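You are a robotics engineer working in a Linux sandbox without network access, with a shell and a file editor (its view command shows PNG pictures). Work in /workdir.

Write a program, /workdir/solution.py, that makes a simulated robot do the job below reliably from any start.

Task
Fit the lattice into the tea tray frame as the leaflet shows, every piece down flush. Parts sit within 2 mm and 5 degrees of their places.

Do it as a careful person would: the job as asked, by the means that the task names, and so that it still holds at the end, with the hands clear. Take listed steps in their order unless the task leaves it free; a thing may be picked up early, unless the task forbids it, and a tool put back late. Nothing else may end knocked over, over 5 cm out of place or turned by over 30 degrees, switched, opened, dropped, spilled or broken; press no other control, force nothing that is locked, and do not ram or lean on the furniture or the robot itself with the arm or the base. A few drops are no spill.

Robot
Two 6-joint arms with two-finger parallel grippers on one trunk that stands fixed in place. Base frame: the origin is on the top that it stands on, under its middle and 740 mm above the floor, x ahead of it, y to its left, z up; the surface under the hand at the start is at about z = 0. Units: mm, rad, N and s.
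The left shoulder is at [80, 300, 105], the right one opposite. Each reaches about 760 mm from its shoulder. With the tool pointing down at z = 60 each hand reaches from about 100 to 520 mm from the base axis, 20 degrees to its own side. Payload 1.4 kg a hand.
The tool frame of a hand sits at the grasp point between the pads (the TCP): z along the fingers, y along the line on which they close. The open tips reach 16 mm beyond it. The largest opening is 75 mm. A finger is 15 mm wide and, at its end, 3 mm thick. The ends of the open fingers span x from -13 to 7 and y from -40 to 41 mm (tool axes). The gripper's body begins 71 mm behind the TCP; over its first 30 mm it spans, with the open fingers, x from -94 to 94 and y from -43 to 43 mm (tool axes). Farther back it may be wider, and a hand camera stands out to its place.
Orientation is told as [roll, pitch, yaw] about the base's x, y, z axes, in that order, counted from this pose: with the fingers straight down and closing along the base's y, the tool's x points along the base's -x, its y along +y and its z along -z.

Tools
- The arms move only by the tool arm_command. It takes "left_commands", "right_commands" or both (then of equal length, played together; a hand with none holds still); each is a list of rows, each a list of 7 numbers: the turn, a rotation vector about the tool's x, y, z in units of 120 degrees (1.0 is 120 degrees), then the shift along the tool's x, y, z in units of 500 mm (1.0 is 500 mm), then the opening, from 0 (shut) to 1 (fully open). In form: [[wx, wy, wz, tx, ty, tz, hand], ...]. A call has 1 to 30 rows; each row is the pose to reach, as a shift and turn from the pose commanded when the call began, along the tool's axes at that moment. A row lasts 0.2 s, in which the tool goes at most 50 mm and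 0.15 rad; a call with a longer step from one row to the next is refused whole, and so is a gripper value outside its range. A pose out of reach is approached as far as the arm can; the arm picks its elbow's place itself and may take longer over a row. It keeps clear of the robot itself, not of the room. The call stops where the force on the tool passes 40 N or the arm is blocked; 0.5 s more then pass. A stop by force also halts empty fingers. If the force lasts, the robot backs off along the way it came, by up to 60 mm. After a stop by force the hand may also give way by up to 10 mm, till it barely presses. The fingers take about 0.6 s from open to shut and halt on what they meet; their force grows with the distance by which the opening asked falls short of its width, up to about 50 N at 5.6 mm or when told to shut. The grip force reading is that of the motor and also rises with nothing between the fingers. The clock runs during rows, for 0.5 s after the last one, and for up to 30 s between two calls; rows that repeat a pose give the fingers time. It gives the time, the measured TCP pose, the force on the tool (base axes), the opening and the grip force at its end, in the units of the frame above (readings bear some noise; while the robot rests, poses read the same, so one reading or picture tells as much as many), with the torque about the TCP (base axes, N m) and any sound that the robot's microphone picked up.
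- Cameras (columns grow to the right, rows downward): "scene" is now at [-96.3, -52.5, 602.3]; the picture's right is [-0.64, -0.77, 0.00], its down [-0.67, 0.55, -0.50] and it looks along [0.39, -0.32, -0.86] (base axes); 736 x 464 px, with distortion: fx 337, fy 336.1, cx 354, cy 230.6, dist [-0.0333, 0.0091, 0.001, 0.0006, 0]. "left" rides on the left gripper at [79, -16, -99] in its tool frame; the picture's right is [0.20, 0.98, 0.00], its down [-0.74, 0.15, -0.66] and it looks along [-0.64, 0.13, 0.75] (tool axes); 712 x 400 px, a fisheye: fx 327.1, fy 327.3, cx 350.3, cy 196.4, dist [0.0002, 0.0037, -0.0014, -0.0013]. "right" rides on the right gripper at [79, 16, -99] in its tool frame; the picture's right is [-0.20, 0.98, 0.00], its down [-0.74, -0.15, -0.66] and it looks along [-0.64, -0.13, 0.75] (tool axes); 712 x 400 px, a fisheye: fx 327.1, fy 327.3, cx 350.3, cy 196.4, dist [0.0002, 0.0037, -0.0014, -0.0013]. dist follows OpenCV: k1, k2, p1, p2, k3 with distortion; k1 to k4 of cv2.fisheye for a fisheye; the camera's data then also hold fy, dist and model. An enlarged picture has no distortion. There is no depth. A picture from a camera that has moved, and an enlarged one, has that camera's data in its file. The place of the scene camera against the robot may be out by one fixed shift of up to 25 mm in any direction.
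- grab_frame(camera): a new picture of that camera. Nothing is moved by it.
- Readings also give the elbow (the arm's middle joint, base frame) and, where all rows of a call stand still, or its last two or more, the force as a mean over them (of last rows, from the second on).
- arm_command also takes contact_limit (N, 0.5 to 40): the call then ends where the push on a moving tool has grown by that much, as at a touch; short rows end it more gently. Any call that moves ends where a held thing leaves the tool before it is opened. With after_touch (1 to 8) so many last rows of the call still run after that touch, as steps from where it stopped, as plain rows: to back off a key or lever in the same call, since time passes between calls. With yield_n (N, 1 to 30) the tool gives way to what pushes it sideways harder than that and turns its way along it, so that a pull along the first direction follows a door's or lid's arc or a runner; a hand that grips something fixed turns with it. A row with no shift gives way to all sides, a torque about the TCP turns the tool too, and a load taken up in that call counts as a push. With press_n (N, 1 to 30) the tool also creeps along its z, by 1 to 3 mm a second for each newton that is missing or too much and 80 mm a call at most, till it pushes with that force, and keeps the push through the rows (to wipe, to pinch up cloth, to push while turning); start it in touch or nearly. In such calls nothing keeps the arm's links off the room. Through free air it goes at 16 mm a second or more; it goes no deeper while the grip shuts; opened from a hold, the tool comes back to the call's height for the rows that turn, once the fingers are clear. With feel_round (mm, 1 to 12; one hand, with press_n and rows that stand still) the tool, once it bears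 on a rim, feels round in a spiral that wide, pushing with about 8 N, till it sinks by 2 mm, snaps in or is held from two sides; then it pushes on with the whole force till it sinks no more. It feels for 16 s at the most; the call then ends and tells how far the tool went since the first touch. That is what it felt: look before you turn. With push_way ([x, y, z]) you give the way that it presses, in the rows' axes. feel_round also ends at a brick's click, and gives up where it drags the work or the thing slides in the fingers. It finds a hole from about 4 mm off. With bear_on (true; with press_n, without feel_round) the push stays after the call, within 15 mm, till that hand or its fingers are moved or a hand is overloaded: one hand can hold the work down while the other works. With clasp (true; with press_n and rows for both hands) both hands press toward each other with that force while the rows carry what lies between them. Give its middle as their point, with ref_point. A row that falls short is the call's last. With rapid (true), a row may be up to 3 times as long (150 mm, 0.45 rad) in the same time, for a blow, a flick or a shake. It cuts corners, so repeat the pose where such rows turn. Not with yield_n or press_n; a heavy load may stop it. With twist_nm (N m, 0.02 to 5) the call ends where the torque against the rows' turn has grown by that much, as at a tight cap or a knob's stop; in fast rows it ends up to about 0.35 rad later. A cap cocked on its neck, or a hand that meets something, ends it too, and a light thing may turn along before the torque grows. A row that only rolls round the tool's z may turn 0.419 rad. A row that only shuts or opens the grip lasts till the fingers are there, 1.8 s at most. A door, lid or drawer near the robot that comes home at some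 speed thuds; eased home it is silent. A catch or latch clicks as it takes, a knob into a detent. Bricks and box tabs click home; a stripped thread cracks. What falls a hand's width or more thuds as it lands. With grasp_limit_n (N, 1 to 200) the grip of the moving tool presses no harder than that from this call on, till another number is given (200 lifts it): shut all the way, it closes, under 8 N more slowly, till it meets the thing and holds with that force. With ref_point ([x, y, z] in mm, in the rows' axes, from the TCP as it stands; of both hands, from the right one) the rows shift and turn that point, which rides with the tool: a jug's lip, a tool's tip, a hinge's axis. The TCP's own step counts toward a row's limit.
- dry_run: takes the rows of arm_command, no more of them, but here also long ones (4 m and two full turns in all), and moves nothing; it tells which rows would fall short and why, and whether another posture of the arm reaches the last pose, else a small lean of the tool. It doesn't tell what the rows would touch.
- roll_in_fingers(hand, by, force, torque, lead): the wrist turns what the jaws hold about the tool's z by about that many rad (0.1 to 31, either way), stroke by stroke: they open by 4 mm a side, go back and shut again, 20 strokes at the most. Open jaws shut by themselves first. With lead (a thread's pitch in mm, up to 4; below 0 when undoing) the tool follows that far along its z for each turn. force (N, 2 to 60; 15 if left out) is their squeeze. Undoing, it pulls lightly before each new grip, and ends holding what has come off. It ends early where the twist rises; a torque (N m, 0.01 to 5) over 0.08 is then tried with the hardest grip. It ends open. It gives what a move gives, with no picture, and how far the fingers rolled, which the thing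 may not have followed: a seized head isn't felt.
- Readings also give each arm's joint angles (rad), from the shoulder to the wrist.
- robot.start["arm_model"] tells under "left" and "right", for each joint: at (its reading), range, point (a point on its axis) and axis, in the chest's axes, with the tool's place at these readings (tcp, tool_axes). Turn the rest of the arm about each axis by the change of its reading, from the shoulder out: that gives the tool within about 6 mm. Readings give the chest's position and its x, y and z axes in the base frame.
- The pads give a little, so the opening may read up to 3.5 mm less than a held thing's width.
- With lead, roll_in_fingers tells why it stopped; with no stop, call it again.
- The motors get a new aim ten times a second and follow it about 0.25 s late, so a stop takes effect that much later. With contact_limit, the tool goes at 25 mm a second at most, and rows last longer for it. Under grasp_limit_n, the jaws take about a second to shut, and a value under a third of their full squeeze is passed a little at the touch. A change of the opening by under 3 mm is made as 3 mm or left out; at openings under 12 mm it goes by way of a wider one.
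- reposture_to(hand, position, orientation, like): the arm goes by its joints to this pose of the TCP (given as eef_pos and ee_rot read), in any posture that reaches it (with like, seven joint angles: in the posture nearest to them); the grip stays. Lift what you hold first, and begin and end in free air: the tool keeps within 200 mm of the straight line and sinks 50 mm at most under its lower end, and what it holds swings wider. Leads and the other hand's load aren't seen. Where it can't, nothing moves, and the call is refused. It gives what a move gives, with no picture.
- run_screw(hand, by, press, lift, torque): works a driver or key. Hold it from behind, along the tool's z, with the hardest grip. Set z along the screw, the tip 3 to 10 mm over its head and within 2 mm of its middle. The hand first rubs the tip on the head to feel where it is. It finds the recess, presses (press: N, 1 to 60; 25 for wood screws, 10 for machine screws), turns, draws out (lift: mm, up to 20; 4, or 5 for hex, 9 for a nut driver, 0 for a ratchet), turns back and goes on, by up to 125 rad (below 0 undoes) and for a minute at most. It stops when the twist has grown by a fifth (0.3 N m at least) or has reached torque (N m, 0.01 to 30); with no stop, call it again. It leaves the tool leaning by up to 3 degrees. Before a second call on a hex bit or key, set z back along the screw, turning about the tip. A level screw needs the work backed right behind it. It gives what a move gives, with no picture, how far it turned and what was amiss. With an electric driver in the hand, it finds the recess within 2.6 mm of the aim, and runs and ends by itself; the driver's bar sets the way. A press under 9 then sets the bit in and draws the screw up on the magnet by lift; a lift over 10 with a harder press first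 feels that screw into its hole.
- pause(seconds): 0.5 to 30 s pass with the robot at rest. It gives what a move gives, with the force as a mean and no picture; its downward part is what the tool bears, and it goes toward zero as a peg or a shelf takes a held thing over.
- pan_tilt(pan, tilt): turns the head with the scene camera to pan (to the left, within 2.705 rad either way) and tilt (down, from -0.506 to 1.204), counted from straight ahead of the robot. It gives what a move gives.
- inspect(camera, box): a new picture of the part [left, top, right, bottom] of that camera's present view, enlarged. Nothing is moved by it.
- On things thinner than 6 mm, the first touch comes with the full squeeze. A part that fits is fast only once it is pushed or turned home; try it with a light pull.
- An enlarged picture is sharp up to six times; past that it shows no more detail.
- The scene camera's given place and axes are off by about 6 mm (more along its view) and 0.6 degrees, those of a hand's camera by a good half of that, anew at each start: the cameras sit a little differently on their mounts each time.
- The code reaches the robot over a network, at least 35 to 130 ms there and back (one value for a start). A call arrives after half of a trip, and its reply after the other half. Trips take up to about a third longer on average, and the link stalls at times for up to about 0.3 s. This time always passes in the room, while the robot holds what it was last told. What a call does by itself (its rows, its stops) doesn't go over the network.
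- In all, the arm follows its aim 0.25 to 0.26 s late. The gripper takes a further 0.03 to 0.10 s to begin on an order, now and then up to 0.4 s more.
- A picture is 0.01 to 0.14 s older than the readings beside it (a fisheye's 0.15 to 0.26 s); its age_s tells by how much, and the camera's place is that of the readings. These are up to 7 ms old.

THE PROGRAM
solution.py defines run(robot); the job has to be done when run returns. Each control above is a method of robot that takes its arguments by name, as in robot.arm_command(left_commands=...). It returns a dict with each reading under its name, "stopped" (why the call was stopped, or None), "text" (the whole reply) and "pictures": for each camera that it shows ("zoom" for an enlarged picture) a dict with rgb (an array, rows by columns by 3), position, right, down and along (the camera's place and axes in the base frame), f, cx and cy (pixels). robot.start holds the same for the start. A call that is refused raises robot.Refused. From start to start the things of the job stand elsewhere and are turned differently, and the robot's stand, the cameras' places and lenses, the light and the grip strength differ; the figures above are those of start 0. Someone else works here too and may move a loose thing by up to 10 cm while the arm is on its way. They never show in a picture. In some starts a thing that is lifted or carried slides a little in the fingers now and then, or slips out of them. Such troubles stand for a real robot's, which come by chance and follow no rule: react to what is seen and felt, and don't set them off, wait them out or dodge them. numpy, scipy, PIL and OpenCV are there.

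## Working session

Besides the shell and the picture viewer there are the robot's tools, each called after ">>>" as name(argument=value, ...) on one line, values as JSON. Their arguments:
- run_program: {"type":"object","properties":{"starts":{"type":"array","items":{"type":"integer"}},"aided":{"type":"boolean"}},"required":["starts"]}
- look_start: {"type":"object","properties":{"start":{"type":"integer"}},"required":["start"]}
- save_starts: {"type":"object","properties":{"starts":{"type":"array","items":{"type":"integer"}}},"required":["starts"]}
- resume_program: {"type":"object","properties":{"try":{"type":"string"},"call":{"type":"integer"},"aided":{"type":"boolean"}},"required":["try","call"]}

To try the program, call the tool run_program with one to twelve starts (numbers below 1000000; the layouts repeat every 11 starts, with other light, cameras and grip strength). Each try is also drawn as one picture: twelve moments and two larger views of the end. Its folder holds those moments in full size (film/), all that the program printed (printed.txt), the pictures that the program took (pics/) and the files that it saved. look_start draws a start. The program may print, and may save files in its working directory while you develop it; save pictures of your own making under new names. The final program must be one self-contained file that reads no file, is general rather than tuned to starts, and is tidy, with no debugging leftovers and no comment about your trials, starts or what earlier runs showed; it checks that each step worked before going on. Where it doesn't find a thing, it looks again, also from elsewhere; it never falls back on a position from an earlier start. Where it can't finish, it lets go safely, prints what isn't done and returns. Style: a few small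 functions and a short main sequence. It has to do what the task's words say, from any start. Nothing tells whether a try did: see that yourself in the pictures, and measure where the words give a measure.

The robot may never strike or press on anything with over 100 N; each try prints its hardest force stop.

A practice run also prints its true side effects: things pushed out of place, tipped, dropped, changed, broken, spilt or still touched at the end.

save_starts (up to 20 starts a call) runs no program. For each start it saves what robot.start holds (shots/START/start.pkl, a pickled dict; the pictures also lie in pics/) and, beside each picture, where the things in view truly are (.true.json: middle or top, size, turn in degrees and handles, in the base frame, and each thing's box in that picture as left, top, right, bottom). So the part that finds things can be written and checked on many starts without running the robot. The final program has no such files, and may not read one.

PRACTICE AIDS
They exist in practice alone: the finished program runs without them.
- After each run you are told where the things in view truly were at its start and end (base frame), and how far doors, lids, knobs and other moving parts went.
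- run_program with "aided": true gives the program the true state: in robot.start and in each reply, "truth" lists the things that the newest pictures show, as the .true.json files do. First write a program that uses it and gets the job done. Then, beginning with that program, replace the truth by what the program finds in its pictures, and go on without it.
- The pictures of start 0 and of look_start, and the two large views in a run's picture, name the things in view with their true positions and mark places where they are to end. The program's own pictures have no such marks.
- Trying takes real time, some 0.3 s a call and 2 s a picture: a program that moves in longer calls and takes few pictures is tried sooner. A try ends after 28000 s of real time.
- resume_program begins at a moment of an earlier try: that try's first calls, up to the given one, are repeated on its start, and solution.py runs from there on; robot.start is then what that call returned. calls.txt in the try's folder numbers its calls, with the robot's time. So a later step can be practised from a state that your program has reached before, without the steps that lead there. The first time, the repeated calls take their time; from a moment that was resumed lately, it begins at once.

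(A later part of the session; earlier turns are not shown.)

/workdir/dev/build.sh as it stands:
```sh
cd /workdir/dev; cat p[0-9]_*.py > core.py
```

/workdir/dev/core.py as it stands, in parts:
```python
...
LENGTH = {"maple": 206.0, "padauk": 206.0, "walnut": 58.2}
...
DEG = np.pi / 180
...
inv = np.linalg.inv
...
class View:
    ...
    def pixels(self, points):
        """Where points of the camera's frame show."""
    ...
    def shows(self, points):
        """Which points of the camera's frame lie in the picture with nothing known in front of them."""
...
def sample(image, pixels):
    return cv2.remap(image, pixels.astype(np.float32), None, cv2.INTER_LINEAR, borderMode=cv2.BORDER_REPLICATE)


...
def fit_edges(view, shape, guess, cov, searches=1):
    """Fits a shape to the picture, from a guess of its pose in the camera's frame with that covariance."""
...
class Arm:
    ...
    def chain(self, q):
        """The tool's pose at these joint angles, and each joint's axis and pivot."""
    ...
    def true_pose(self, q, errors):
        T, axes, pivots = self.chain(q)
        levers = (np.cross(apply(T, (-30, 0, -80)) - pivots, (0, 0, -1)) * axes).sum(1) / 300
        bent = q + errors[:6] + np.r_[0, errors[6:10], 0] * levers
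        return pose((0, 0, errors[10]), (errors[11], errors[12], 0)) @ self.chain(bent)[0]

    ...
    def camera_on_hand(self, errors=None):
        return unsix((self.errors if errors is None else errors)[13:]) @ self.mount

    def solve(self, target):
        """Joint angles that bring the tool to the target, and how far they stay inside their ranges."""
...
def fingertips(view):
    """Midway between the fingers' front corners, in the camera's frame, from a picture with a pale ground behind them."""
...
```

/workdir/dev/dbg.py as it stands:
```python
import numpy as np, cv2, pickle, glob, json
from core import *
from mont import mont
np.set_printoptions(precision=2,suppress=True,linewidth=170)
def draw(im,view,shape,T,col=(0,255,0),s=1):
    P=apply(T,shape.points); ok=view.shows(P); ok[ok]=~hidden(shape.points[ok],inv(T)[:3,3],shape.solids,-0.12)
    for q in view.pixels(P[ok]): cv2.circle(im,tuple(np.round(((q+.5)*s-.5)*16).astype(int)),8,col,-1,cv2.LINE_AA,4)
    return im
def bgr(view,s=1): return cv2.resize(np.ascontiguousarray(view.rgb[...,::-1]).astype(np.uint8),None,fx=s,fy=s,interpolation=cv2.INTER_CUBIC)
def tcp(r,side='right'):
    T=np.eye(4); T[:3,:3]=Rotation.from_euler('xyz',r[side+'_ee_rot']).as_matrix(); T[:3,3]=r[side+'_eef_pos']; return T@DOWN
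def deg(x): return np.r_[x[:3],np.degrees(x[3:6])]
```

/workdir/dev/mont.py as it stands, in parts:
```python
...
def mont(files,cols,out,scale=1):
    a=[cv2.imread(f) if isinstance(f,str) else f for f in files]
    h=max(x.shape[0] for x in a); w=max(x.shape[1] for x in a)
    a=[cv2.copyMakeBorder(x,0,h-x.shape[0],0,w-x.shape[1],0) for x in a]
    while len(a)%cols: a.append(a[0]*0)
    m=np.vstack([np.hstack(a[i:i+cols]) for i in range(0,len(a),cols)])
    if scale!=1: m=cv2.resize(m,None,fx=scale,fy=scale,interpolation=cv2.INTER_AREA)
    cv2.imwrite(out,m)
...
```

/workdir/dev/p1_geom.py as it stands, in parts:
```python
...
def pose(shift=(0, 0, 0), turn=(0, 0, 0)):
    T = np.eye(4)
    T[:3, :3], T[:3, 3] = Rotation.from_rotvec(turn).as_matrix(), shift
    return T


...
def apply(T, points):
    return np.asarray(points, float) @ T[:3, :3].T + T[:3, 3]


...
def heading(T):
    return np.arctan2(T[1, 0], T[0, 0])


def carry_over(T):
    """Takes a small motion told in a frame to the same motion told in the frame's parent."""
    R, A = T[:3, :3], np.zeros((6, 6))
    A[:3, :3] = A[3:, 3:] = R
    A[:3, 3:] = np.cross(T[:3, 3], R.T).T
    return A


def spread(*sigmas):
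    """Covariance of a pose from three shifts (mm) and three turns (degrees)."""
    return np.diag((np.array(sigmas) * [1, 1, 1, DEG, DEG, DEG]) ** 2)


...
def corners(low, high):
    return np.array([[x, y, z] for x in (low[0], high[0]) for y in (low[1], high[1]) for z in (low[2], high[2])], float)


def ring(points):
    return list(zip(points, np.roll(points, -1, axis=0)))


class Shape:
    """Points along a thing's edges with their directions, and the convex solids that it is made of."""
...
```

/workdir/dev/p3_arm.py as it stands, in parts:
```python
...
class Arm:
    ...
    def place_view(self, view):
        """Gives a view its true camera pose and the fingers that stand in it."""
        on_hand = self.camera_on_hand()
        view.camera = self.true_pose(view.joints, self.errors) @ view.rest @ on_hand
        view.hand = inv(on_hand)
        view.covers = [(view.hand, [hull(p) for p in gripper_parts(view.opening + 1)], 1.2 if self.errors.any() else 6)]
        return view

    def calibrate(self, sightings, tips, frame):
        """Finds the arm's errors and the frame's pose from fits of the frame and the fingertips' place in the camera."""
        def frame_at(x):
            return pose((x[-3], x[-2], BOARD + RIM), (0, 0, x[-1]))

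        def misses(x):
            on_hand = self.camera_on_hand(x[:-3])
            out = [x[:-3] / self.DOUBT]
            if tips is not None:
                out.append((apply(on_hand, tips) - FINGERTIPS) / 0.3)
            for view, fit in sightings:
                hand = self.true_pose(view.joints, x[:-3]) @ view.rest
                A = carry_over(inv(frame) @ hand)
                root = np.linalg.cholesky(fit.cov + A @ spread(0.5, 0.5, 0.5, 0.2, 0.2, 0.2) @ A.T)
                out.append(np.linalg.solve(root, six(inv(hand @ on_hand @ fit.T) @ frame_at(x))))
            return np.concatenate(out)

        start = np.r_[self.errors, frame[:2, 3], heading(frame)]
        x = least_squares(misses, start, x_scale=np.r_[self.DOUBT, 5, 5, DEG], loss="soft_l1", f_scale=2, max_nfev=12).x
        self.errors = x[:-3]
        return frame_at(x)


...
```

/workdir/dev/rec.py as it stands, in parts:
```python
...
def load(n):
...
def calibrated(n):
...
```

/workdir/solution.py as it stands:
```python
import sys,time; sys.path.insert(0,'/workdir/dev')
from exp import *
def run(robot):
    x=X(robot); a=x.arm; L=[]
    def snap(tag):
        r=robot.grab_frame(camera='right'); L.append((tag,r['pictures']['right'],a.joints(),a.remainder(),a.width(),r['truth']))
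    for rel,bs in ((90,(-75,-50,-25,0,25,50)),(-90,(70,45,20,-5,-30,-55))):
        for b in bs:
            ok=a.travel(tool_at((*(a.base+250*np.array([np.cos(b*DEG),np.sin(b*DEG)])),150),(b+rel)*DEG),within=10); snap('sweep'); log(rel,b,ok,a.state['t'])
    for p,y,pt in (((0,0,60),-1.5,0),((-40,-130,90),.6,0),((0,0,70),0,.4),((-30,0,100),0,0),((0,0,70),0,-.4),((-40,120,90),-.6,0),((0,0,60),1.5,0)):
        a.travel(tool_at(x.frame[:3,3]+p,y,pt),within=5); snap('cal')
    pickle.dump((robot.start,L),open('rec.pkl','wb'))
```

View /workdir/pics/m.png

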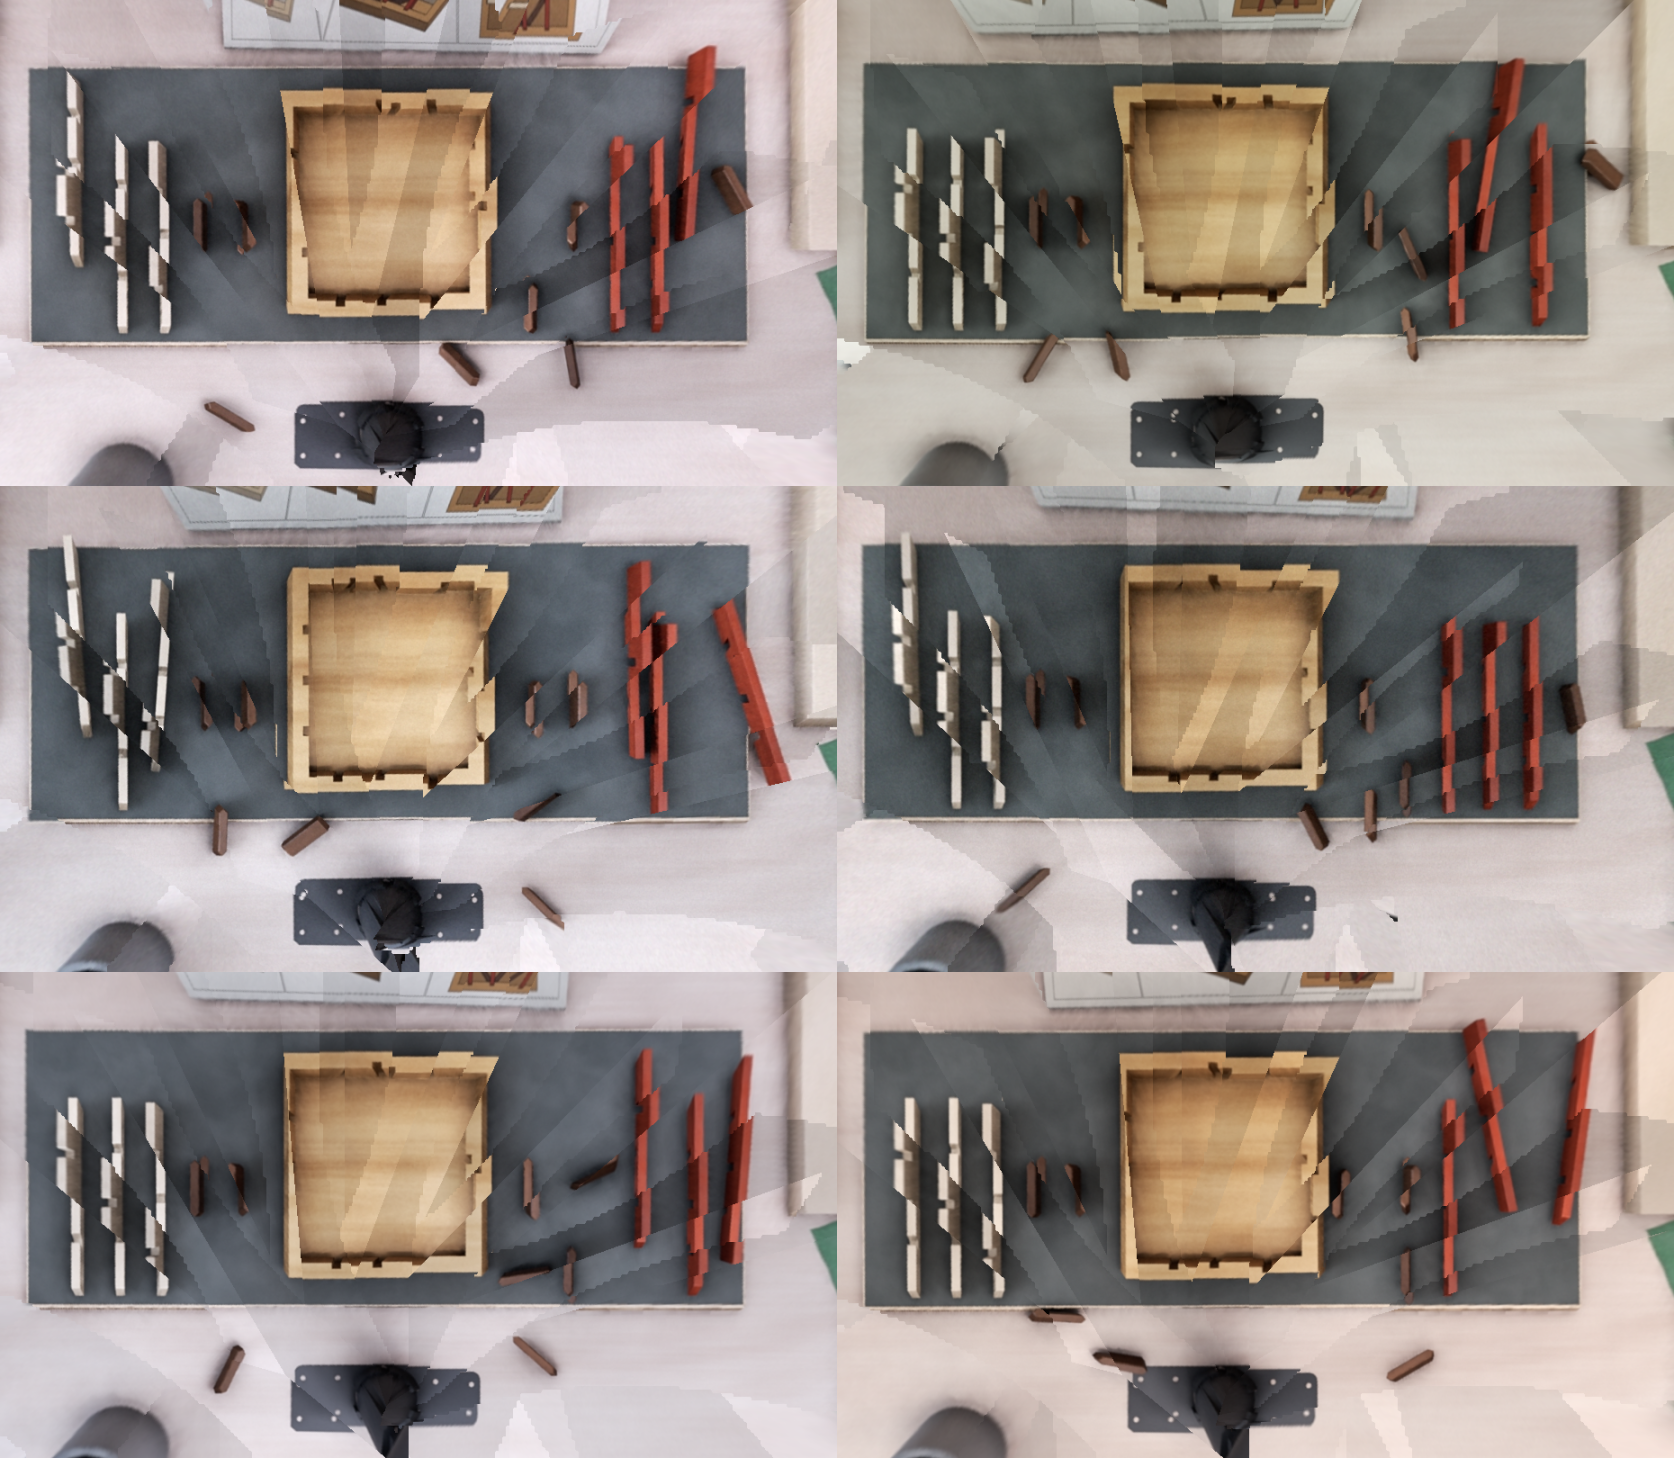

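View /workdir/pics/m2.png

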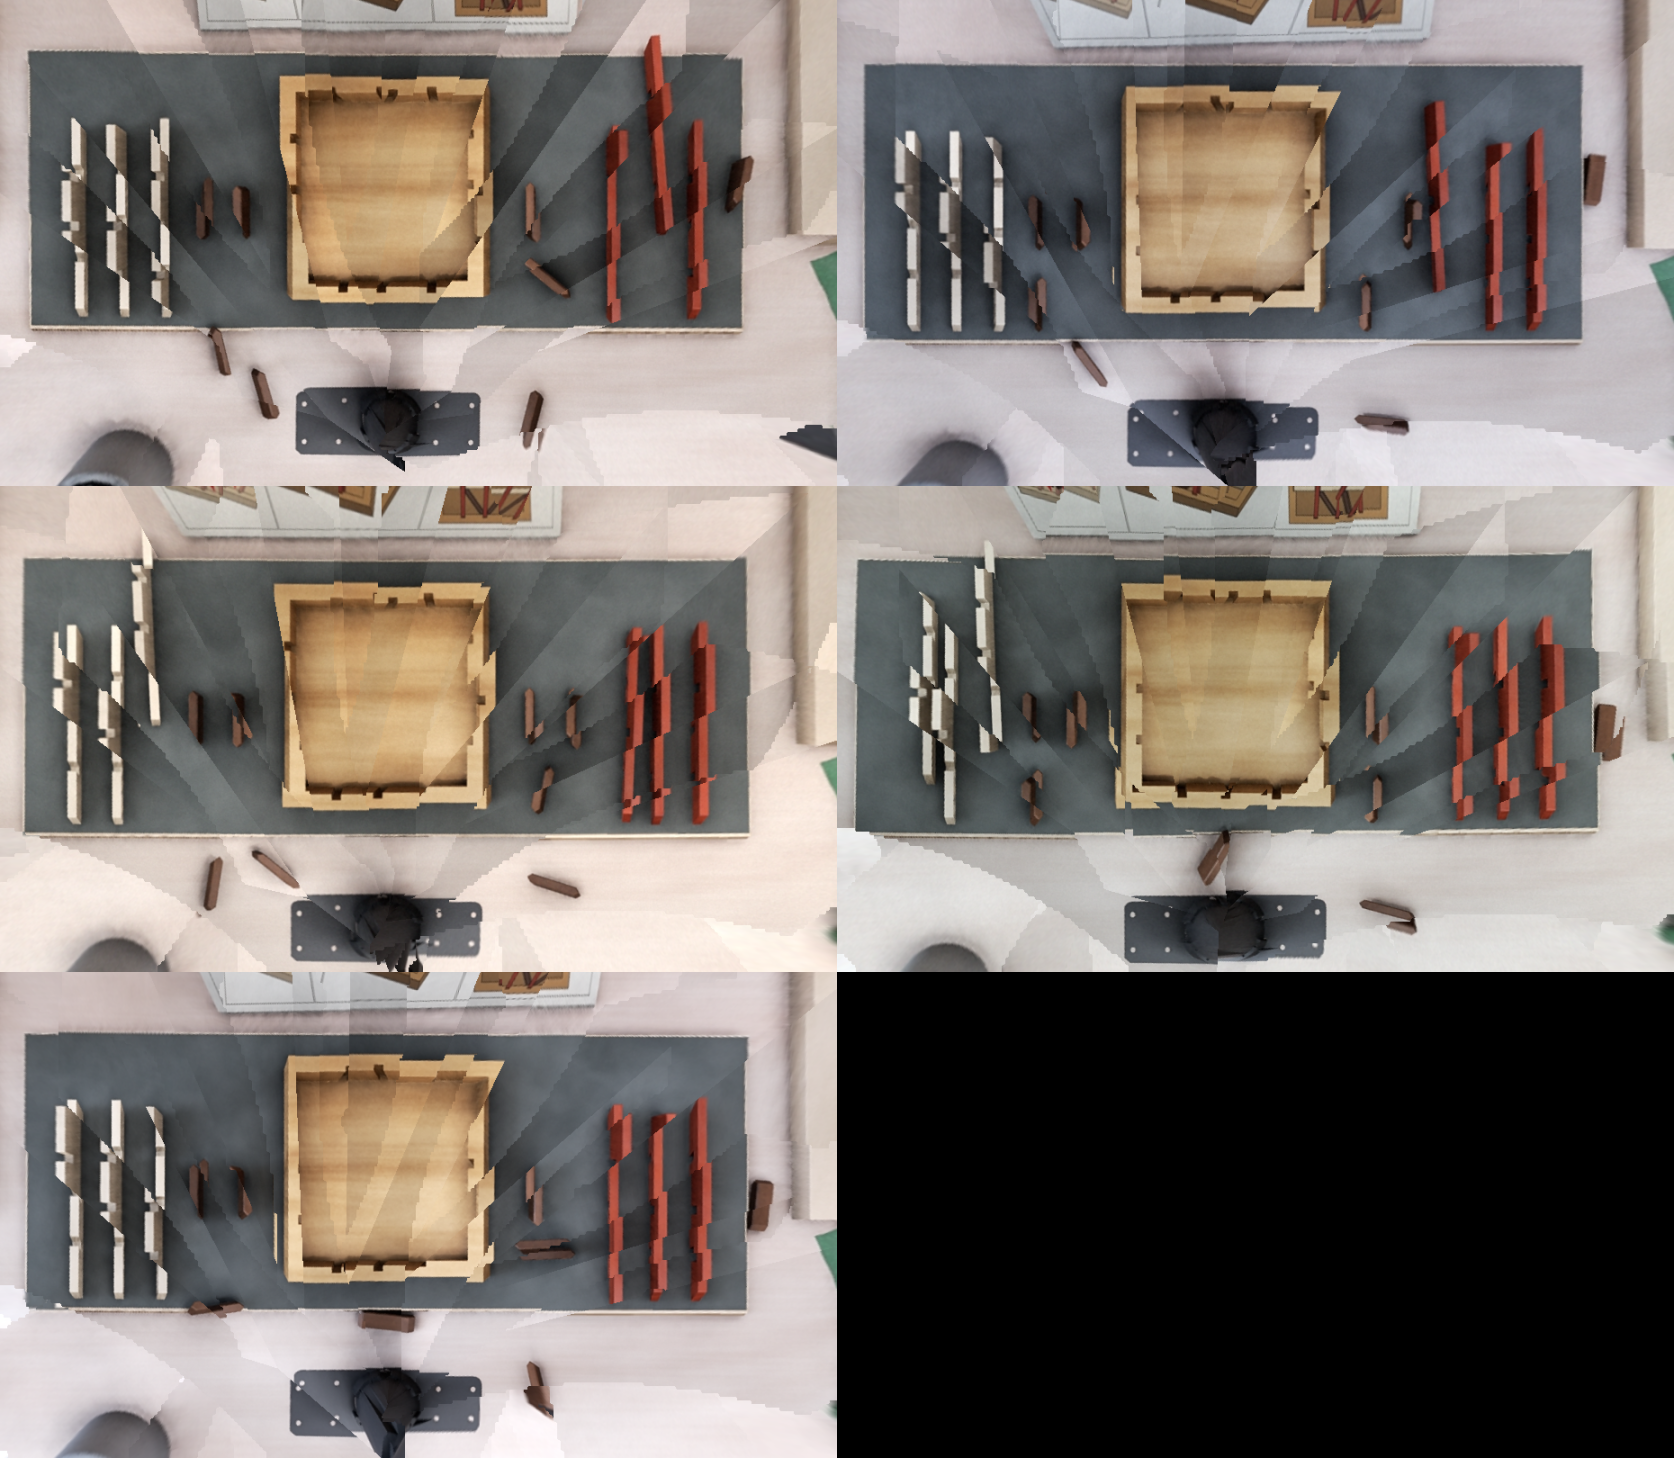

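```bash
cd /workdir/dev; cat > t10.py <<'EOF'
from rec import *
for n in range(11,22):
    a,V,T,frame=calibrated(n); print(n,a.base,frame[:2,3],a.errors[:10]/DEG,a.errors[10],a.errors[11:13]/DEG,a.errors[13:16])
EOF
python t10.py
```

```text
11 [  59.9 -299.9] [ 313.06 -301.75] [-0.07 -0.1   0.59  0.8  -0.03 -1.56  0.23  0.06  1.05  0.46] -0.73416862619694 [ 0.11 -0.58] [0.92 0.31 3.03]
12 [  60.1 -299.9] [ 318.8  -300.11] [ 0.92 -0.04  0.46 -0.28  0.9  -3.16 -0.03  0.07  0.    0.04] -0.2613193559626064 [0.13 0.1 ] [-3.69  3.95  3.41]
13 [  60.1 -300. ] [ 322.41 -301.62] [ 0.19 -0.49  0.05 -0.69  1.88  2.43 -0.07  0.19  0.19 -0.04] -0.3193325075643414 [-0.18 -0.23] [ 7.46  3.31 -2.84]
14 [  60.  -300.2] [ 323.26 -296.3 ] [ 0.13 -0.02  0.47 -1.56 -0.25  3.46  0.71 -0.27  1.33  0.87] -1.3926094009898904 [ 0.21 -1.1 ] [-4.34  1.66  0.06]
15 [  60. -300.] [ 323.   -297.54] [ 0.1  -0.16  0.34 -1.37 -0.47  1.43  0.65 -0.1   1.18  0.73] -2.5834344799503426 [ 0.06 -0.99] [ 2.08  3.43 -1.89]
16 [  60.1 -300.1] [ 322.03 -297.16] [ 0.21 -0.29 -0.14 -0.44 -0.65  0.49  0.59 -0.05  1.06  0.74] -3.2410552750216404 [ 0.04 -0.63] [2.27 3.68 0.15]
17 [  60.  -299.9] [ 327.23 -300.25] [ 0.38 -0.67  0.47 -2.6  -0.19 -1.91  0.04 -0.    0.28 -0.04] -0.9608661571378795 [ 0.37 -0.58] [ 8.24 -1.84 -2.6 ]
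18 [  60.  -300.1] [ 314.63 -298.51] [-0.03 -0.2   0.43  0.71 -0.04  2.12  0.58 -0.19  1.1   0.84] -3.1966746603099243 [-0.05 -0.8 ] [-1.37  4.15  1.64]
19 [  60.1 -300. ] [ 305.26 -299.3 ] [-0.58 -0.4   0.39  2.73 -1.58  0.17 -0.39  0.8   0.06  0.07] 0.39353084715247016 [0.09 0.32] [ 5.03 -0.96 -1.61]
20 [  59.9 -300.1] [ 309.84 -300.49] [ 0.69  0.48 -0.27  2.52  1.65 -2.35 -0.13  0.55  0.12 -0.04] 0.5566745698659118 [-0.2   0.55] [1.54 1.34 2.2 ]
21 [  60.1 -300. ] [ 318.46 -298.88] [-0.24 -0.13  0.44 -0.33 -0.42  2.4   0.08  0.25  0.66  0.38] -0.9763224129305326 [ 0.06 -0.36] [-6.08  1.35  3.46]
```

```bash
cd /workdir/dev; cat > t11.py <<'EOF'
from rec import *
import sys
board=Shape(ring(np.array([(155,400,0),(-155,400,0),(-155,-400,0),(155,-400,0)],float)),[corners((-155,-400,-9),(155,400,0))],step=4)
D={}
for n in range(11,22):
    a,V,T,frame=calibrated(n); S=[]
    for k,v in enumerate(V):
        A=carry_over(inv(frame)@v.camera@v.hand)
        fit=fit_edges(v,SHAPES['frame'],inv(v.camera)@frame,A@spread(5,5,5,2,2,2)@A.T,2)
        S.append(fit)
    tips=[fingertips(v) for v in V]
    print(n,[f'{f.share:.2f}/{f.count}' for f in S[:12]],sum(t is not None for t in tips))
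    D[n]=(S,tips)
pickle.dump(D,open('fits.pkl','wb'))
EOF
python t11.py | tr -d "'"; cat > t12.py <<'EOF'
from rec import *
D=pickle.load(open('fits.pkl','rb'))
def cal(a,sight,tips,frame,tcp):
    def frame_at(x): return pose((x[-3],x[-2],32),(0,0,x[-1]))
    def misses(x):
        on=a.camera_on_hand(x[:-3]); out=[x[:-3]/a.DOUBT,(apply(on,tips)-FINGERTIPS)/.3]
        for view,fit in sight:
            hand=a.true_pose(view.joints,x[:-3])@view.rest
            A=carry_over(inv(frame)@hand)
            root=np.linalg.cholesky(fit.cov+A@spread(.5,.5,.5,.2,.2,.2)@A.T)
            out.append(np.linalg.solve(root,six(inv(hand@on@fit.T)@frame_at(x))))
        out.append((hand-a.chain(view.joints)[0])[:3,3]/tcp)
        return np.concatenate(out)
    r=least_squares(misses,np.r_[a.errors*0,frame[:2,3],heading(frame)],x_scale=np.r_[a.DOUBT,5,5,DEG],loss='soft_l1',f_scale=2,max_nfev=30)
    return r.x,np.sqrt(np.mean(r.fun[22:]**2)),r.nfev
for n in range(11,22):
    a,V,T,frame=calibrated(n); S,tips=D[n]; t=np.median([t for t in tips[12:] if t is not None],0)
    for name,lo,tcp in (('cal+tcp',12,2.),('all',0,100.),('all+tcp',0,2.)):
        s=[(v,f) for v,f in list(zip(V,S))[lo:] if f.share>.8 and f.count>150]
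        x,r,nf=cal(a,s,t,frame,tcp); print(n,f'{name:8s}',len(s),round(r,2),nf,x[-3:-1].round(1),(x[:10]/DEG).round(1),x[10].round(1),(x[11:13]/DEG).round(1),x[13:16].round(1))
EOF
python t12.py | sed -e 's/  */ /g'
```

```text
11 [0.97/306, 0.98/449, 1.00/492, 1.00/339, 1.00/237, 0.00/0, 0.97/272, 0.98/365, 1.00/452, 1.00/340, 0.97/191, 1.00/47] 8
12 [0.95/239, 0.99/360, 1.00/471, 1.00/327, 1.00/227, 0.00/0, 0.78/241, 0.98/353, 1.00/461, 1.00/325, 1.00/172, 1.00/16] 7
13 [0.97/320, 0.98/417, 0.99/492, 0.99/360, 1.00/250, 0.00/0, 0.97/267, 0.99/371, 1.00/460, 1.00/350, 0.97/187, 1.00/68] 10
14 [0.96/295, 0.99/410, 1.00/484, 1.00/332, 1.00/223, 0.00/0, 0.77/139, 0.95/244, 1.00/433, 1.00/317, 0.96/181, 1.00/56] 9
15 [0.97/304, 0.99/407, 0.99/497, 1.00/339, 1.00/230, 0.00/0, 0.83/145, 0.95/236, 1.00/442, 1.00/328, 1.00/193, 1.00/70] 8
16 [0.95/287, 0.99/438, 1.00/501, 1.00/344, 1.00/227, 0.00/0, 0.79/167, 0.96/266, 1.00/446, 1.00/334, 0.98/187, 1.00/73] 8
17 [0.97/272, 0.99/419, 0.99/501, 1.00/344, 1.00/220, 0.00/0, 0.97/229, 0.97/330, 1.00/470, 1.00/333, 1.00/180, 0.37/111] 8
18 [0.96/274, 1.00/436, 1.00/489, 1.00/338, 1.00/235, 0.00/0, 0.77/161, 0.95/298, 1.00/437, 1.00/338, 1.00/196, 1.00/75] 7
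19 [0.96/334, 0.99/458, 1.00/501, 1.00/348, 1.00/250, 1.00/17, 0.98/199, 0.98/265, 1.00/435, 0.99/345, 1.00/229, 1.00/123] 7
20 [0.95/257, 0.99/386, 1.00/470, 1.00/341, 1.00/259, 0.73/41, 0.98/381, 0.99/415, 1.00/458, 1.00/335, 1.00/194, 1.00/39] 8
21 [0.98/248, 0.99/408, 1.00/467, 1.00/323, 1.00/226, 0.00/0, 0.80/151, 0.99/265, 1.00/422, 1.00/322, 0.98/183, 1.00/54] 9
11 cal+tcp 7 0.65 15 [ 314.1 -300.1] [ 0.3 -0. 0.3 0.8 -0.1 -1.8 0.1 0.2 0.9 0.5] -0.7 [ 0.1 -0.4] [0.9 0.3 3.1]
11 all 17 0.52 17 [ 312.3 -300.4] [ 0.1 -0.1 0.6 0.9 -0.1 -1.6 0.4 -0. 1.2 0.3] -2.0 [ 0.1 -0.9] [1. 0.4 3. ]
11 all+tcp 17 0.62 14 [ 312.4 -299.8] [ 0.3 -0. 0.5 1. -0.1 -1.6 0.4 -0. 1.1 0.3] -2.3 [ 0.1 -0.8] [1. 0.4 3.1]
12 cal+tcp 7 0.69 15 [ 315.7 -301.9] [ 0.8 -0.1 0.8 0.4 1. -4. 0.1 -0.5 1.6 0.8] -1.2 [ 0.2 -0.5] [-3.7 4. 5.2]
12 all 16 0.64 18 [ 315.6 -302.5] [ 0.4 -0.2 0.7 0.3 0.8 -4.1 0.5 -0.3 1.5 0.6] -2.5 [ 0. -0.7] [-3.6 4.1 5.2]
12 all+tcp 16 0.64 20 [ 315.6 -301.8] [ 0.6 -0.2 0.7 0.3 0.8 -4.1 0.5 -0.3 1.5 0.6] -2.5 [ 0. -0.7] [-3.6 4.1 5.2]
13 cal+tcp 7 0.49 20 [ 322. -297.6] [ 1.3 -0.3 0.3 -0.7 2.4 3.3 0.4 -0.2 1.2 0.9] -1.0 [ 0.2 -0.4] [ 8.6 3.9 -6.7]
13 all 17 0.51 18 [ 321.5 -303.6] [-0.1 -0. 0.3 -0.7 2.3 3.3 0.4 -0.2 1.3 0.4] -1.7 [ 0.1 -0.7] [ 8.8 4. -6.7]
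13 all+tcp 17 0.52 19 [ 321.5 -297.6] [ 1.2 -0. 0.3 -0.7 2.3 3.3 0.4 -0.2 1.3 0.5] -1.7 [ 0.1 -0.7] [ 8.8 4. -6.7]
14 cal+tcp 7 0.44 16 [ 323. -298.6] [-0.4 0.2 0.6 -1.7 -0.2 3.6 0.6 -0.3 1.4 0.9] -1.3 [ 0.2 -1.2] [-4.4 1.7 -0. ]
14 all 16 0.5 15 [ 323.1 -295.4] [ 0.2 0.5 0.5 -1.7 -0.3 3.4 0.5 -0.3 1.3 0.5] -1.9 [ 0.1 -1.3] [-4.2 1.7 -0. ]
14 all+tcp 16 0.5 17 [ 323. -298.7] [-0.5 0.5 0.5 -1.7 -0.3 3.5 0.5 -0.3 1.3 0.5] -1.9 [ 0.1 -1.4] [-4.2 1.7 -0. ]
15 cal+tcp 7 0.46 16 [ 322.6 -299.8] [-0.4 -0.1 0.6 -1.5 -0.5 1.5 0.6 -0.1 1.2 0.8] -2.4 [ 0. -1.1] [ 2.1 3.4 -2. ]
15 all 16 0.48 14 [ 322.3 -296.6] [ 0.2 0.1 0.8 -1.7 -0.5 1.3 0.6 -0.1 1.2 0.7] -2.0 [-0. -1.2] [ 2.2 3.4 -2.1]
15 all+tcp 16 0.48 13 [ 322.2 -299.6] [-0.4 0.1 0.8 -1.8 -0.5 1.4 0.6 -0.1 1.3 0.7] -1.9 [-0. -1.2] [ 2.2 3.4 -2. ]
16 cal+tcp 7 0.41 12 [ 321.8 -300.2] [-0.5 -0.3 -0. -0.5 -0.7 0.5 0.6 -0.1 1.2 0.6] -2.9 [ 0. -0.6] [2.2 3.7 0.3]
16 all 16 0.46 13 [ 321.6 -296.8] [ 0.2 -0.1 0. -0.5 -0.7 0.6 0.4 -0.1 1.2 0.3] -3.3 [-0. -0.7] [2.4 3.8 0.3]
16 all+tcp 16 0.46 14 [ 321.6 -300.2] [-0.5 -0.1 0.1 -0.6 -0.7 0.6 0.4 -0.1 1.2 0.3] -3.2 [-0. -0.7] [2.4 3.8 0.3]
17 cal+tcp 7 0.9 17 [ 328.3 -304.3] [-0.8 -0.1 1. -3.1 -0.7 -2.4 0.7 -0.6 1.5 0.3] -1.8 [-0. -1.2] [ 8.1 -1.9 -2.5]
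17 all 17 0.48 19 [ 330.4 -299.7] [ 0. 0.1 0.1 -2.9 -0.8 -2.4 0.4 -0.2 1.2 0.2] -2.5 [-0. -0.9] [ 8.1 -1.8 -2.5]
17 all+tcp 17 0.74 17 [ 330.2 -304.3] [-0.9 0.1 0.3 -3. -0.8 -2.3 0.5 -0.2 1.2 0.2] -2.3 [-0.1 -1. ] [ 8.1 -1.8 -2.5]
18 cal+tcp 7 0.7 15 [ 315.9 -298.3] [ 0. -0.1 0. 0.8 -0. 2.1 0.3 -0. 0.9 0.9] -3.1 [-0. -0.5] [-1.4 4.1 1.7]
18 all 16 0.45 15 [ 314.7 -298. ] [ 0.1 0.3 -0. 1.2 -0.1 2.2 0.3 -0.2 1.1 0.5] -5.2 [-0.1 -1. ] [-1.4 4.2 1.7]
18 all+tcp 16 0.56 14 [ 314.8 -298.4] [-0. 0.4 -0.2 1.2 -0.1 2.1 0.3 -0.2 1.1 0.5] -5.5 [-0.1 -0.9] [-1.3 4.2 1.7]
19 cal+tcp 7 1.45 17 [ 303.9 -299. ] [-0.5 -0.5 0.6 3.1 -1.6 -0.2 0.5 0.1 1. 0.6] -1.4 [ 0.1 -0.2] [ 5.6 -0.7 -1.5]
19 all 17 0.48 14 [ 302.8 -295.6] [ 0.2 -0.3 0.5 3.3 -1.6 -0. 0.7 0.1 1. 0.5] -3.4 [ 0.1 -0.8] [ 5.5 -0.7 -1.5]
19 all+tcp 17 1.04 15 [ 303. -298.7] [-0.5 -0.3 0.4 3.4 -1.6 -0.1 0.7 0.1 1. 0.5] -3.7 [ 0.1 -0.7] [ 5.6 -0.6 -1.4]
20 cal+tcp 7 1.23 17 [ 301.7 -297.2] [ 1.9 0.2 1.1 2.7 2. -2.6 0.1 0.3 1. 0.5] -1.7 [ 0.1 -0.8] [1. 1.3 1.7]
20 all 17 0.43 18 [ 300.2 -303.9] [ 0.3 0.2 1. 3.3 2. -2.4 0.3 0. 1.3 0.1] -4.9 [ 0.1 -1.2] [1. 1.3 1.7]
20 all+tcp 17 0.91 20 [ 300.4 -296.9] [ 1.9 0.2 0.8 3.4 2. -2.5 0.3 0. 1.3 0.1] -5.1 [ 0.1 -1.2] [1. 1.3 1.7]
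21 cal+tcp 7 0.67 15 [ 318.5 -299.8] [-0.5 -0. 0.1 0.1 -0.4 2.2 0.1 0.1 1.1 1.3] -2.4 [ 0. -0.4] [-6. 1.4 3.8]
21 all 17 1.49 19 [ 315.4 -288.7] [ 2. -0.2 0.8 0.2 -0.5 2.4 0.5 -0.4 1.7 0.6] -3.2 [ 0.1 -0.9] [-5.7 1.4 3.8]
21 all+tcp 17 1.54 13 [ 315.9 -299. ] [-0.3 -0.2 0.7 0.3 -0.5 2.3 0.4 -0.4 1.6 0.7] -3.6 [ 0. -0.9] [-5.7 1.4 3.9]
```

```bash
cd /workdir
cd dev; sed -i 's/f_scale=2, max_nfev=12/f_scale=2, max_nfev=40/' p3_arm.py; sh build.sh; cat > t13.py <<'EOF'
from rec import *
D=pickle.load(open('fits.pkl','rb'))
rng=np.random.default_rng(0); out=[]
for n in range(11,22):
    a,V,T,frame=calibrated(n); S,tips=D[n]; t=np.median([t for t in tips[12:] if t is not None],0)
    s=[(v,f) for v,f in zip(V,S) if f.share>.9 and f.count>150]
    frame=a.calibrate(s,t,frame); pickle.dump((a.errors,frame,len(s),0),open(f'/workdir/runs/016_start{n}/err.pkl','wb'))
    off=frame@inv(pose((320,-300,32)))
    for v in V[:12]:
        a.place_view(v); img=cv2.GaussianBlur(v.rgb,(0,0),.7)
        def col(P):
            P=apply(inv(v.camera)@off,P); ok=v.shows(P)&(np.linalg.norm(P,axis=1)<450)
            return sample(img,v.pixels(P[ok])[None])[0] if ok.any() else np.zeros((0,3))
        bp=rng.uniform((170,-695,9),(470,95,9),(1500,3)); bp=bp[abs(bp[:,1]+300)>140]; b=col(bp)
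        if len(b)<30: continue
        ref=np.median(b,0)
        out.append((n,'board',ref,np.vstack([col(rng.uniform((170,-445,9),(470,-435,9),(20,3))),col(rng.uniform((440,-200,9),(470,-70,9),(20,3))),col(rng.uniform((340,-170,9),(470,-70,9),(20,3))),col(rng.uniform((280,-122,9),(310,-115,9),(5,3)))])))
        out.append((n,'table',ref,col(np.vstack([rng.uniform((0,-700,0),(150,-550,0),(20,3)),rng.uniform((100,-270,0),(158,-240,0),(10,3)),rng.uniform((100,-60,0),(150,90,0),(20,3))]))))
        out.append((n,'tray',ref,col(rng.uniform((215,-405,25),(425,-195,32),(60,3)))))
        for t in T:
            k=t['name'].split()[0]
            if k in LENGTH and t['tilt']<3:
                L=LENGTH[k]/2-8; P=rng.uniform((-L,-1.5,-4 if k!='padauk' else 2),(L,1.5,6),(8 if k=='walnut' else 20,3))
                if k=='maple': P=P[abs((P[:,0]+25.5)%51-25.5)>10]
                out.append((n,k,ref,col(apply(pose(t['centre'],(0,0,t['yaw']*DEG)),P))))
pickle.dump(out,open('cols.pkl','wb'))
EOF
python t13.py; cat > t14.py <<'EOF'
from rec import *
out=pickle.load(open('cols.pkl','rb'))
C=dict(board=(0,160,0),table=(255,0,255),tray=(0,200,230),maple=(255,100,0),padauk=(0,0,255),walnut=(0,0,0))
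def f(c): c=np.log(c+12); return np.stack([c[...,0]-c[...,1],c[...,1]-c[...,2],c.mean(-1)],-1)
ims=[np.full((560,560,3),255,np.uint8) for _ in range(3)]
for n,k,ref,c in out:
    x=f(c)-f(ref)
    for u,v,l in x:
        for im,p in zip(ims,((u*400+80,480-v*400),(u*400+80,300-l*190),(v*400+80,300-l*190))):
            cv2.circle(im,(int(p[0]),int(p[1])),1,C[k],-1)
for im in ims:
    for t in np.arange(0,1.2,.2): cv2.line(im,(int(t*400+80),0),(int(t*400+80),560),(200,200,200),1)
for t in np.arange(0,1.2,.2): cv2.line(ims[0],(0,int(480-t*400)),(560,int(480-t*400)),(200,200,200),1)
for im in ims[1:]:
    for t in np.arange(-1,1.6,.5): cv2.line(im,(0,int(300-t*190)),(560,int(300-t*190)),(200,200,200),1)
mont(ims,3,'../pics/m.png')
R=np.array([o[2] for o in out if o[1]=='board']); print(np.percentile(R,(0,50,100),axis=0),np.percentile(f(R),(0,50,100),axis=0))
for n in (11,12,16): r=f(np.array([o[2] for o in out if o[1]=='board' and o[0]==n])); print(r.mean(0),r.std(0))
EOF
python t14.py
```

```text
[[ 60.75  57.57  56.06]
 [ 85.3   87.1   88.6 ]
 [106.57 113.47 125.12]] [[-0.08 -0.09  4.25]
 [-0.03 -0.01  4.59]
 [ 0.11  0.08  4.84]]
[ 0.01 -0.04  4.63] [0.05 0.02 0.09]
[-0.01  0.06  4.52] [0.05 0.02 0.05]
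[0.03 0.01 4.58] [0.04 0.01 0.08]
```

View /workdir/pics/m.png

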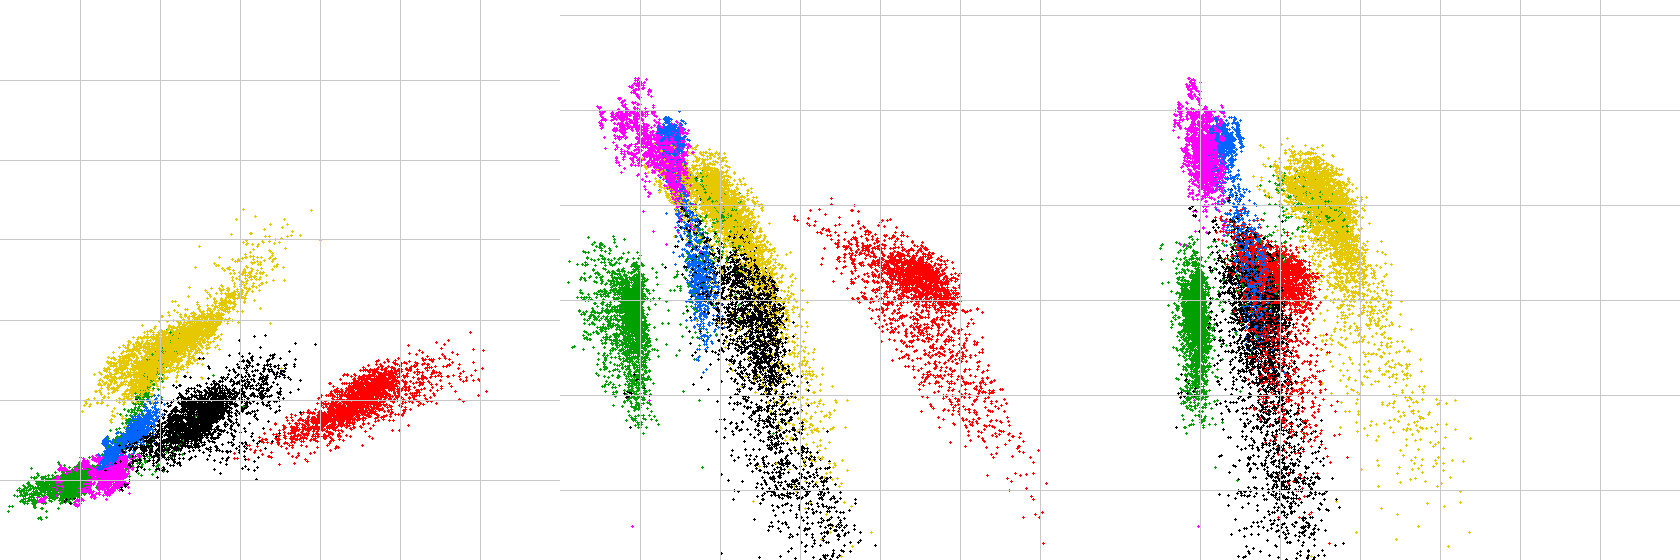

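```bash
cd /workdir
cat runs/009_start10/out.txt | cut -c1-150 | head -40; cat runs/009_start10/solution.py | tail -22
```

```text
  0 -30  275F 205F 110F 115b 125b 130b 160b 180b 205b 205b 175b 150b 120b 110b 115F 205F 275F
  0 -15  275F 110b 110b 120b 120b 115b 125b 170b 200b 200b 175b 120b 115b 110b 110b 115b 275F
  0   0  125b 115b 115b 110b 105b  95b 110b 135b 165b 165b 155b 125b 100b 105b 105b 115b 130b
  0  15  130b 115b 105b  95b  80b  70b  85b 110b 130b 135b 135b 125b 100b  90b 100b 110b 135b
  0  30  135b 110b  90b  70b  ok   ok   70b  85b  95b 105b 105b 110b 105b  95b  85b 110b 145b
-15 -30  275F 205F 135b 140b 140b 155b 185b 205b 205b 185b 155b 115b  95b  90b  95F 205F 275F
-15 -15  275F 140b 140b 140b 135b 130b 170b 200b 200b 175b 115b 100b  95b  90b  85b  90b 105b
-15   0  150b 140b 135b 130b 115b 120b 140b 165b 165b 150b 115b  85b  85b  85b  85b  90b 100b
-15  15  155b 135b 125b 110b  90b 105b 120b 135b 135b 120b 105b  85b  70b  75b  80b  85b 115b
-15  30  155b 130b 110b  90b  85b  90b 100b 100b 100b  90b  85b  80b  75b  65b  65b  85b 115b
 15 -30  275F 205F  90F  90b 100b 115b 130b 175b 185b 205b 205b 185b 165b 135b 135b 205F 275F
 15 -15  100b  90b  85b  90b  95b 100b 100b 110b 180b 205b 205b 175b 130b 135b 135b 140b 275F
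 15   0  100b  90b  90b  90b  85b  80b  80b 100b 145b 175b 180b 165b 135b 125b 130b 140b 160b
 15  15  110b  90b  85b  75b  70b  ok   ok   65b 110b 140b 150b 155b 140b 115b 120b 135b 155b
 15  30  110b  85b  65b  ok   ok   ok   ok   ok   80b 105b 120b 135b 140b 130b 115b 135b 160b
43.22297382354736
right hand would fall short: row 11, 12, 13, 14, 15, 16, 17, 18, 19, 20, 21, 22, 23, 24, 25, 26, 27, 28, 29, 30 (row 11: the arm would meet the robot'
import sys,time,re; sys.path.insert(0,'/workdir/dev')
from base import *
def run(robot):
    sys.stdout=open('out.txt','w')
    a=Arm(robot); t0=time.time()
    for i in range(2): a.goto([330,-300,70],rpy(0,0,0),grip=0.35)
    res={}
    for rl in (0,-15,15):
      for pt in (-30,-15,0,15,30):
        line=[]
        for y in range(-120,121,15):
            R=rpy(0,0,np.radians(y))@Rot.from_euler('YX',np.radians([pt,rl])).as_matrix()
            w=Rot.from_matrix(a.R.T@R).as_rotvec()/2.0944
            rs=np.r_[270,np.arange(200,59,-5)]
            rows=[[*map(float,w),*map(float,a.R.T@(np.array([60+r,-300,3])-16*R[:,2]-a.p)/500),0.35] for r in rs]
            t=robot.dry_run(right_commands=rows)['text']
            m=re.search(r'row (\d+): ([^;]*)',t); res[rl,pt,y]=t
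            line.append('  ok ' if not m else '%4d%s'%(rs[int(m.group(1))-1]+5,'b' if 'body' in m.group(2) else (re.findall(r'joint (\d)',m.group(2)) or '?')[0].translate(str.maketrans('123456','ABCDEF'))))
        print('%3d %3d'%(rl,pt),''.join(line),flush=True)
    pickle.dump(res,open('res.pkl','wb')); print(time.time()-t0); print(t)
```

```bash
cd /workdir/dev; cat > t15.py <<'EOF'
from rec import *
out=pickle.load(open('cols.pkl','rb'))
def f(c): c=np.log(c+12); return np.stack([c.mean(-1),c[...,0]-c[...,1],c[...,1]-c[...,2]],-1)
for k in ('board','table','tray','maple','padauk','walnut'):
    x=np.vstack([f(c)-f(ref)*[0,1,1]+[0,-.02,0] for n,kk,ref,c in out if kk==k and len(c)])
    ok=np.ones(len(x),bool)
    for _ in range(4):
        p=np.polyfit(x[ok,0],x[ok,1:],1); r=x[:,1:]-(x[:,:1]*p[0]+p[1]); s=1.48*np.median(abs(r),0); ok=(abs(r)<3*s).all(1)
    lo,hi=np.percentile(x[ok,0],(.3,99.7)); print(k,np.r_[lo,lo*p[0]+p[1]],np.r_[hi,hi*p[0]+p[1]],(s*100).round(1))
EOF
python t15.py
```

```text
board [ 3.87 -0.08 -0.05] [ 4.84 -0.02  0.01] [3.3 2.4]
table [4.99 0.11 0.02] [ 5.54 -0.01  0.01] [5.4 2.6]
tray [3.64 0.5  0.59] [5.41 0.12 0.25] [4.2 3.8]
maple [4.32 0.16 0.16] [5.53 0.05 0.05] [1.8 2.1]
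padauk [3.58 0.92 0.26] [4.95 0.58 0.17] [6.8 5.2]
walnut [2.91 0.44 0.22] [5.17 0.18 0.11] [5.6 5. ]
```

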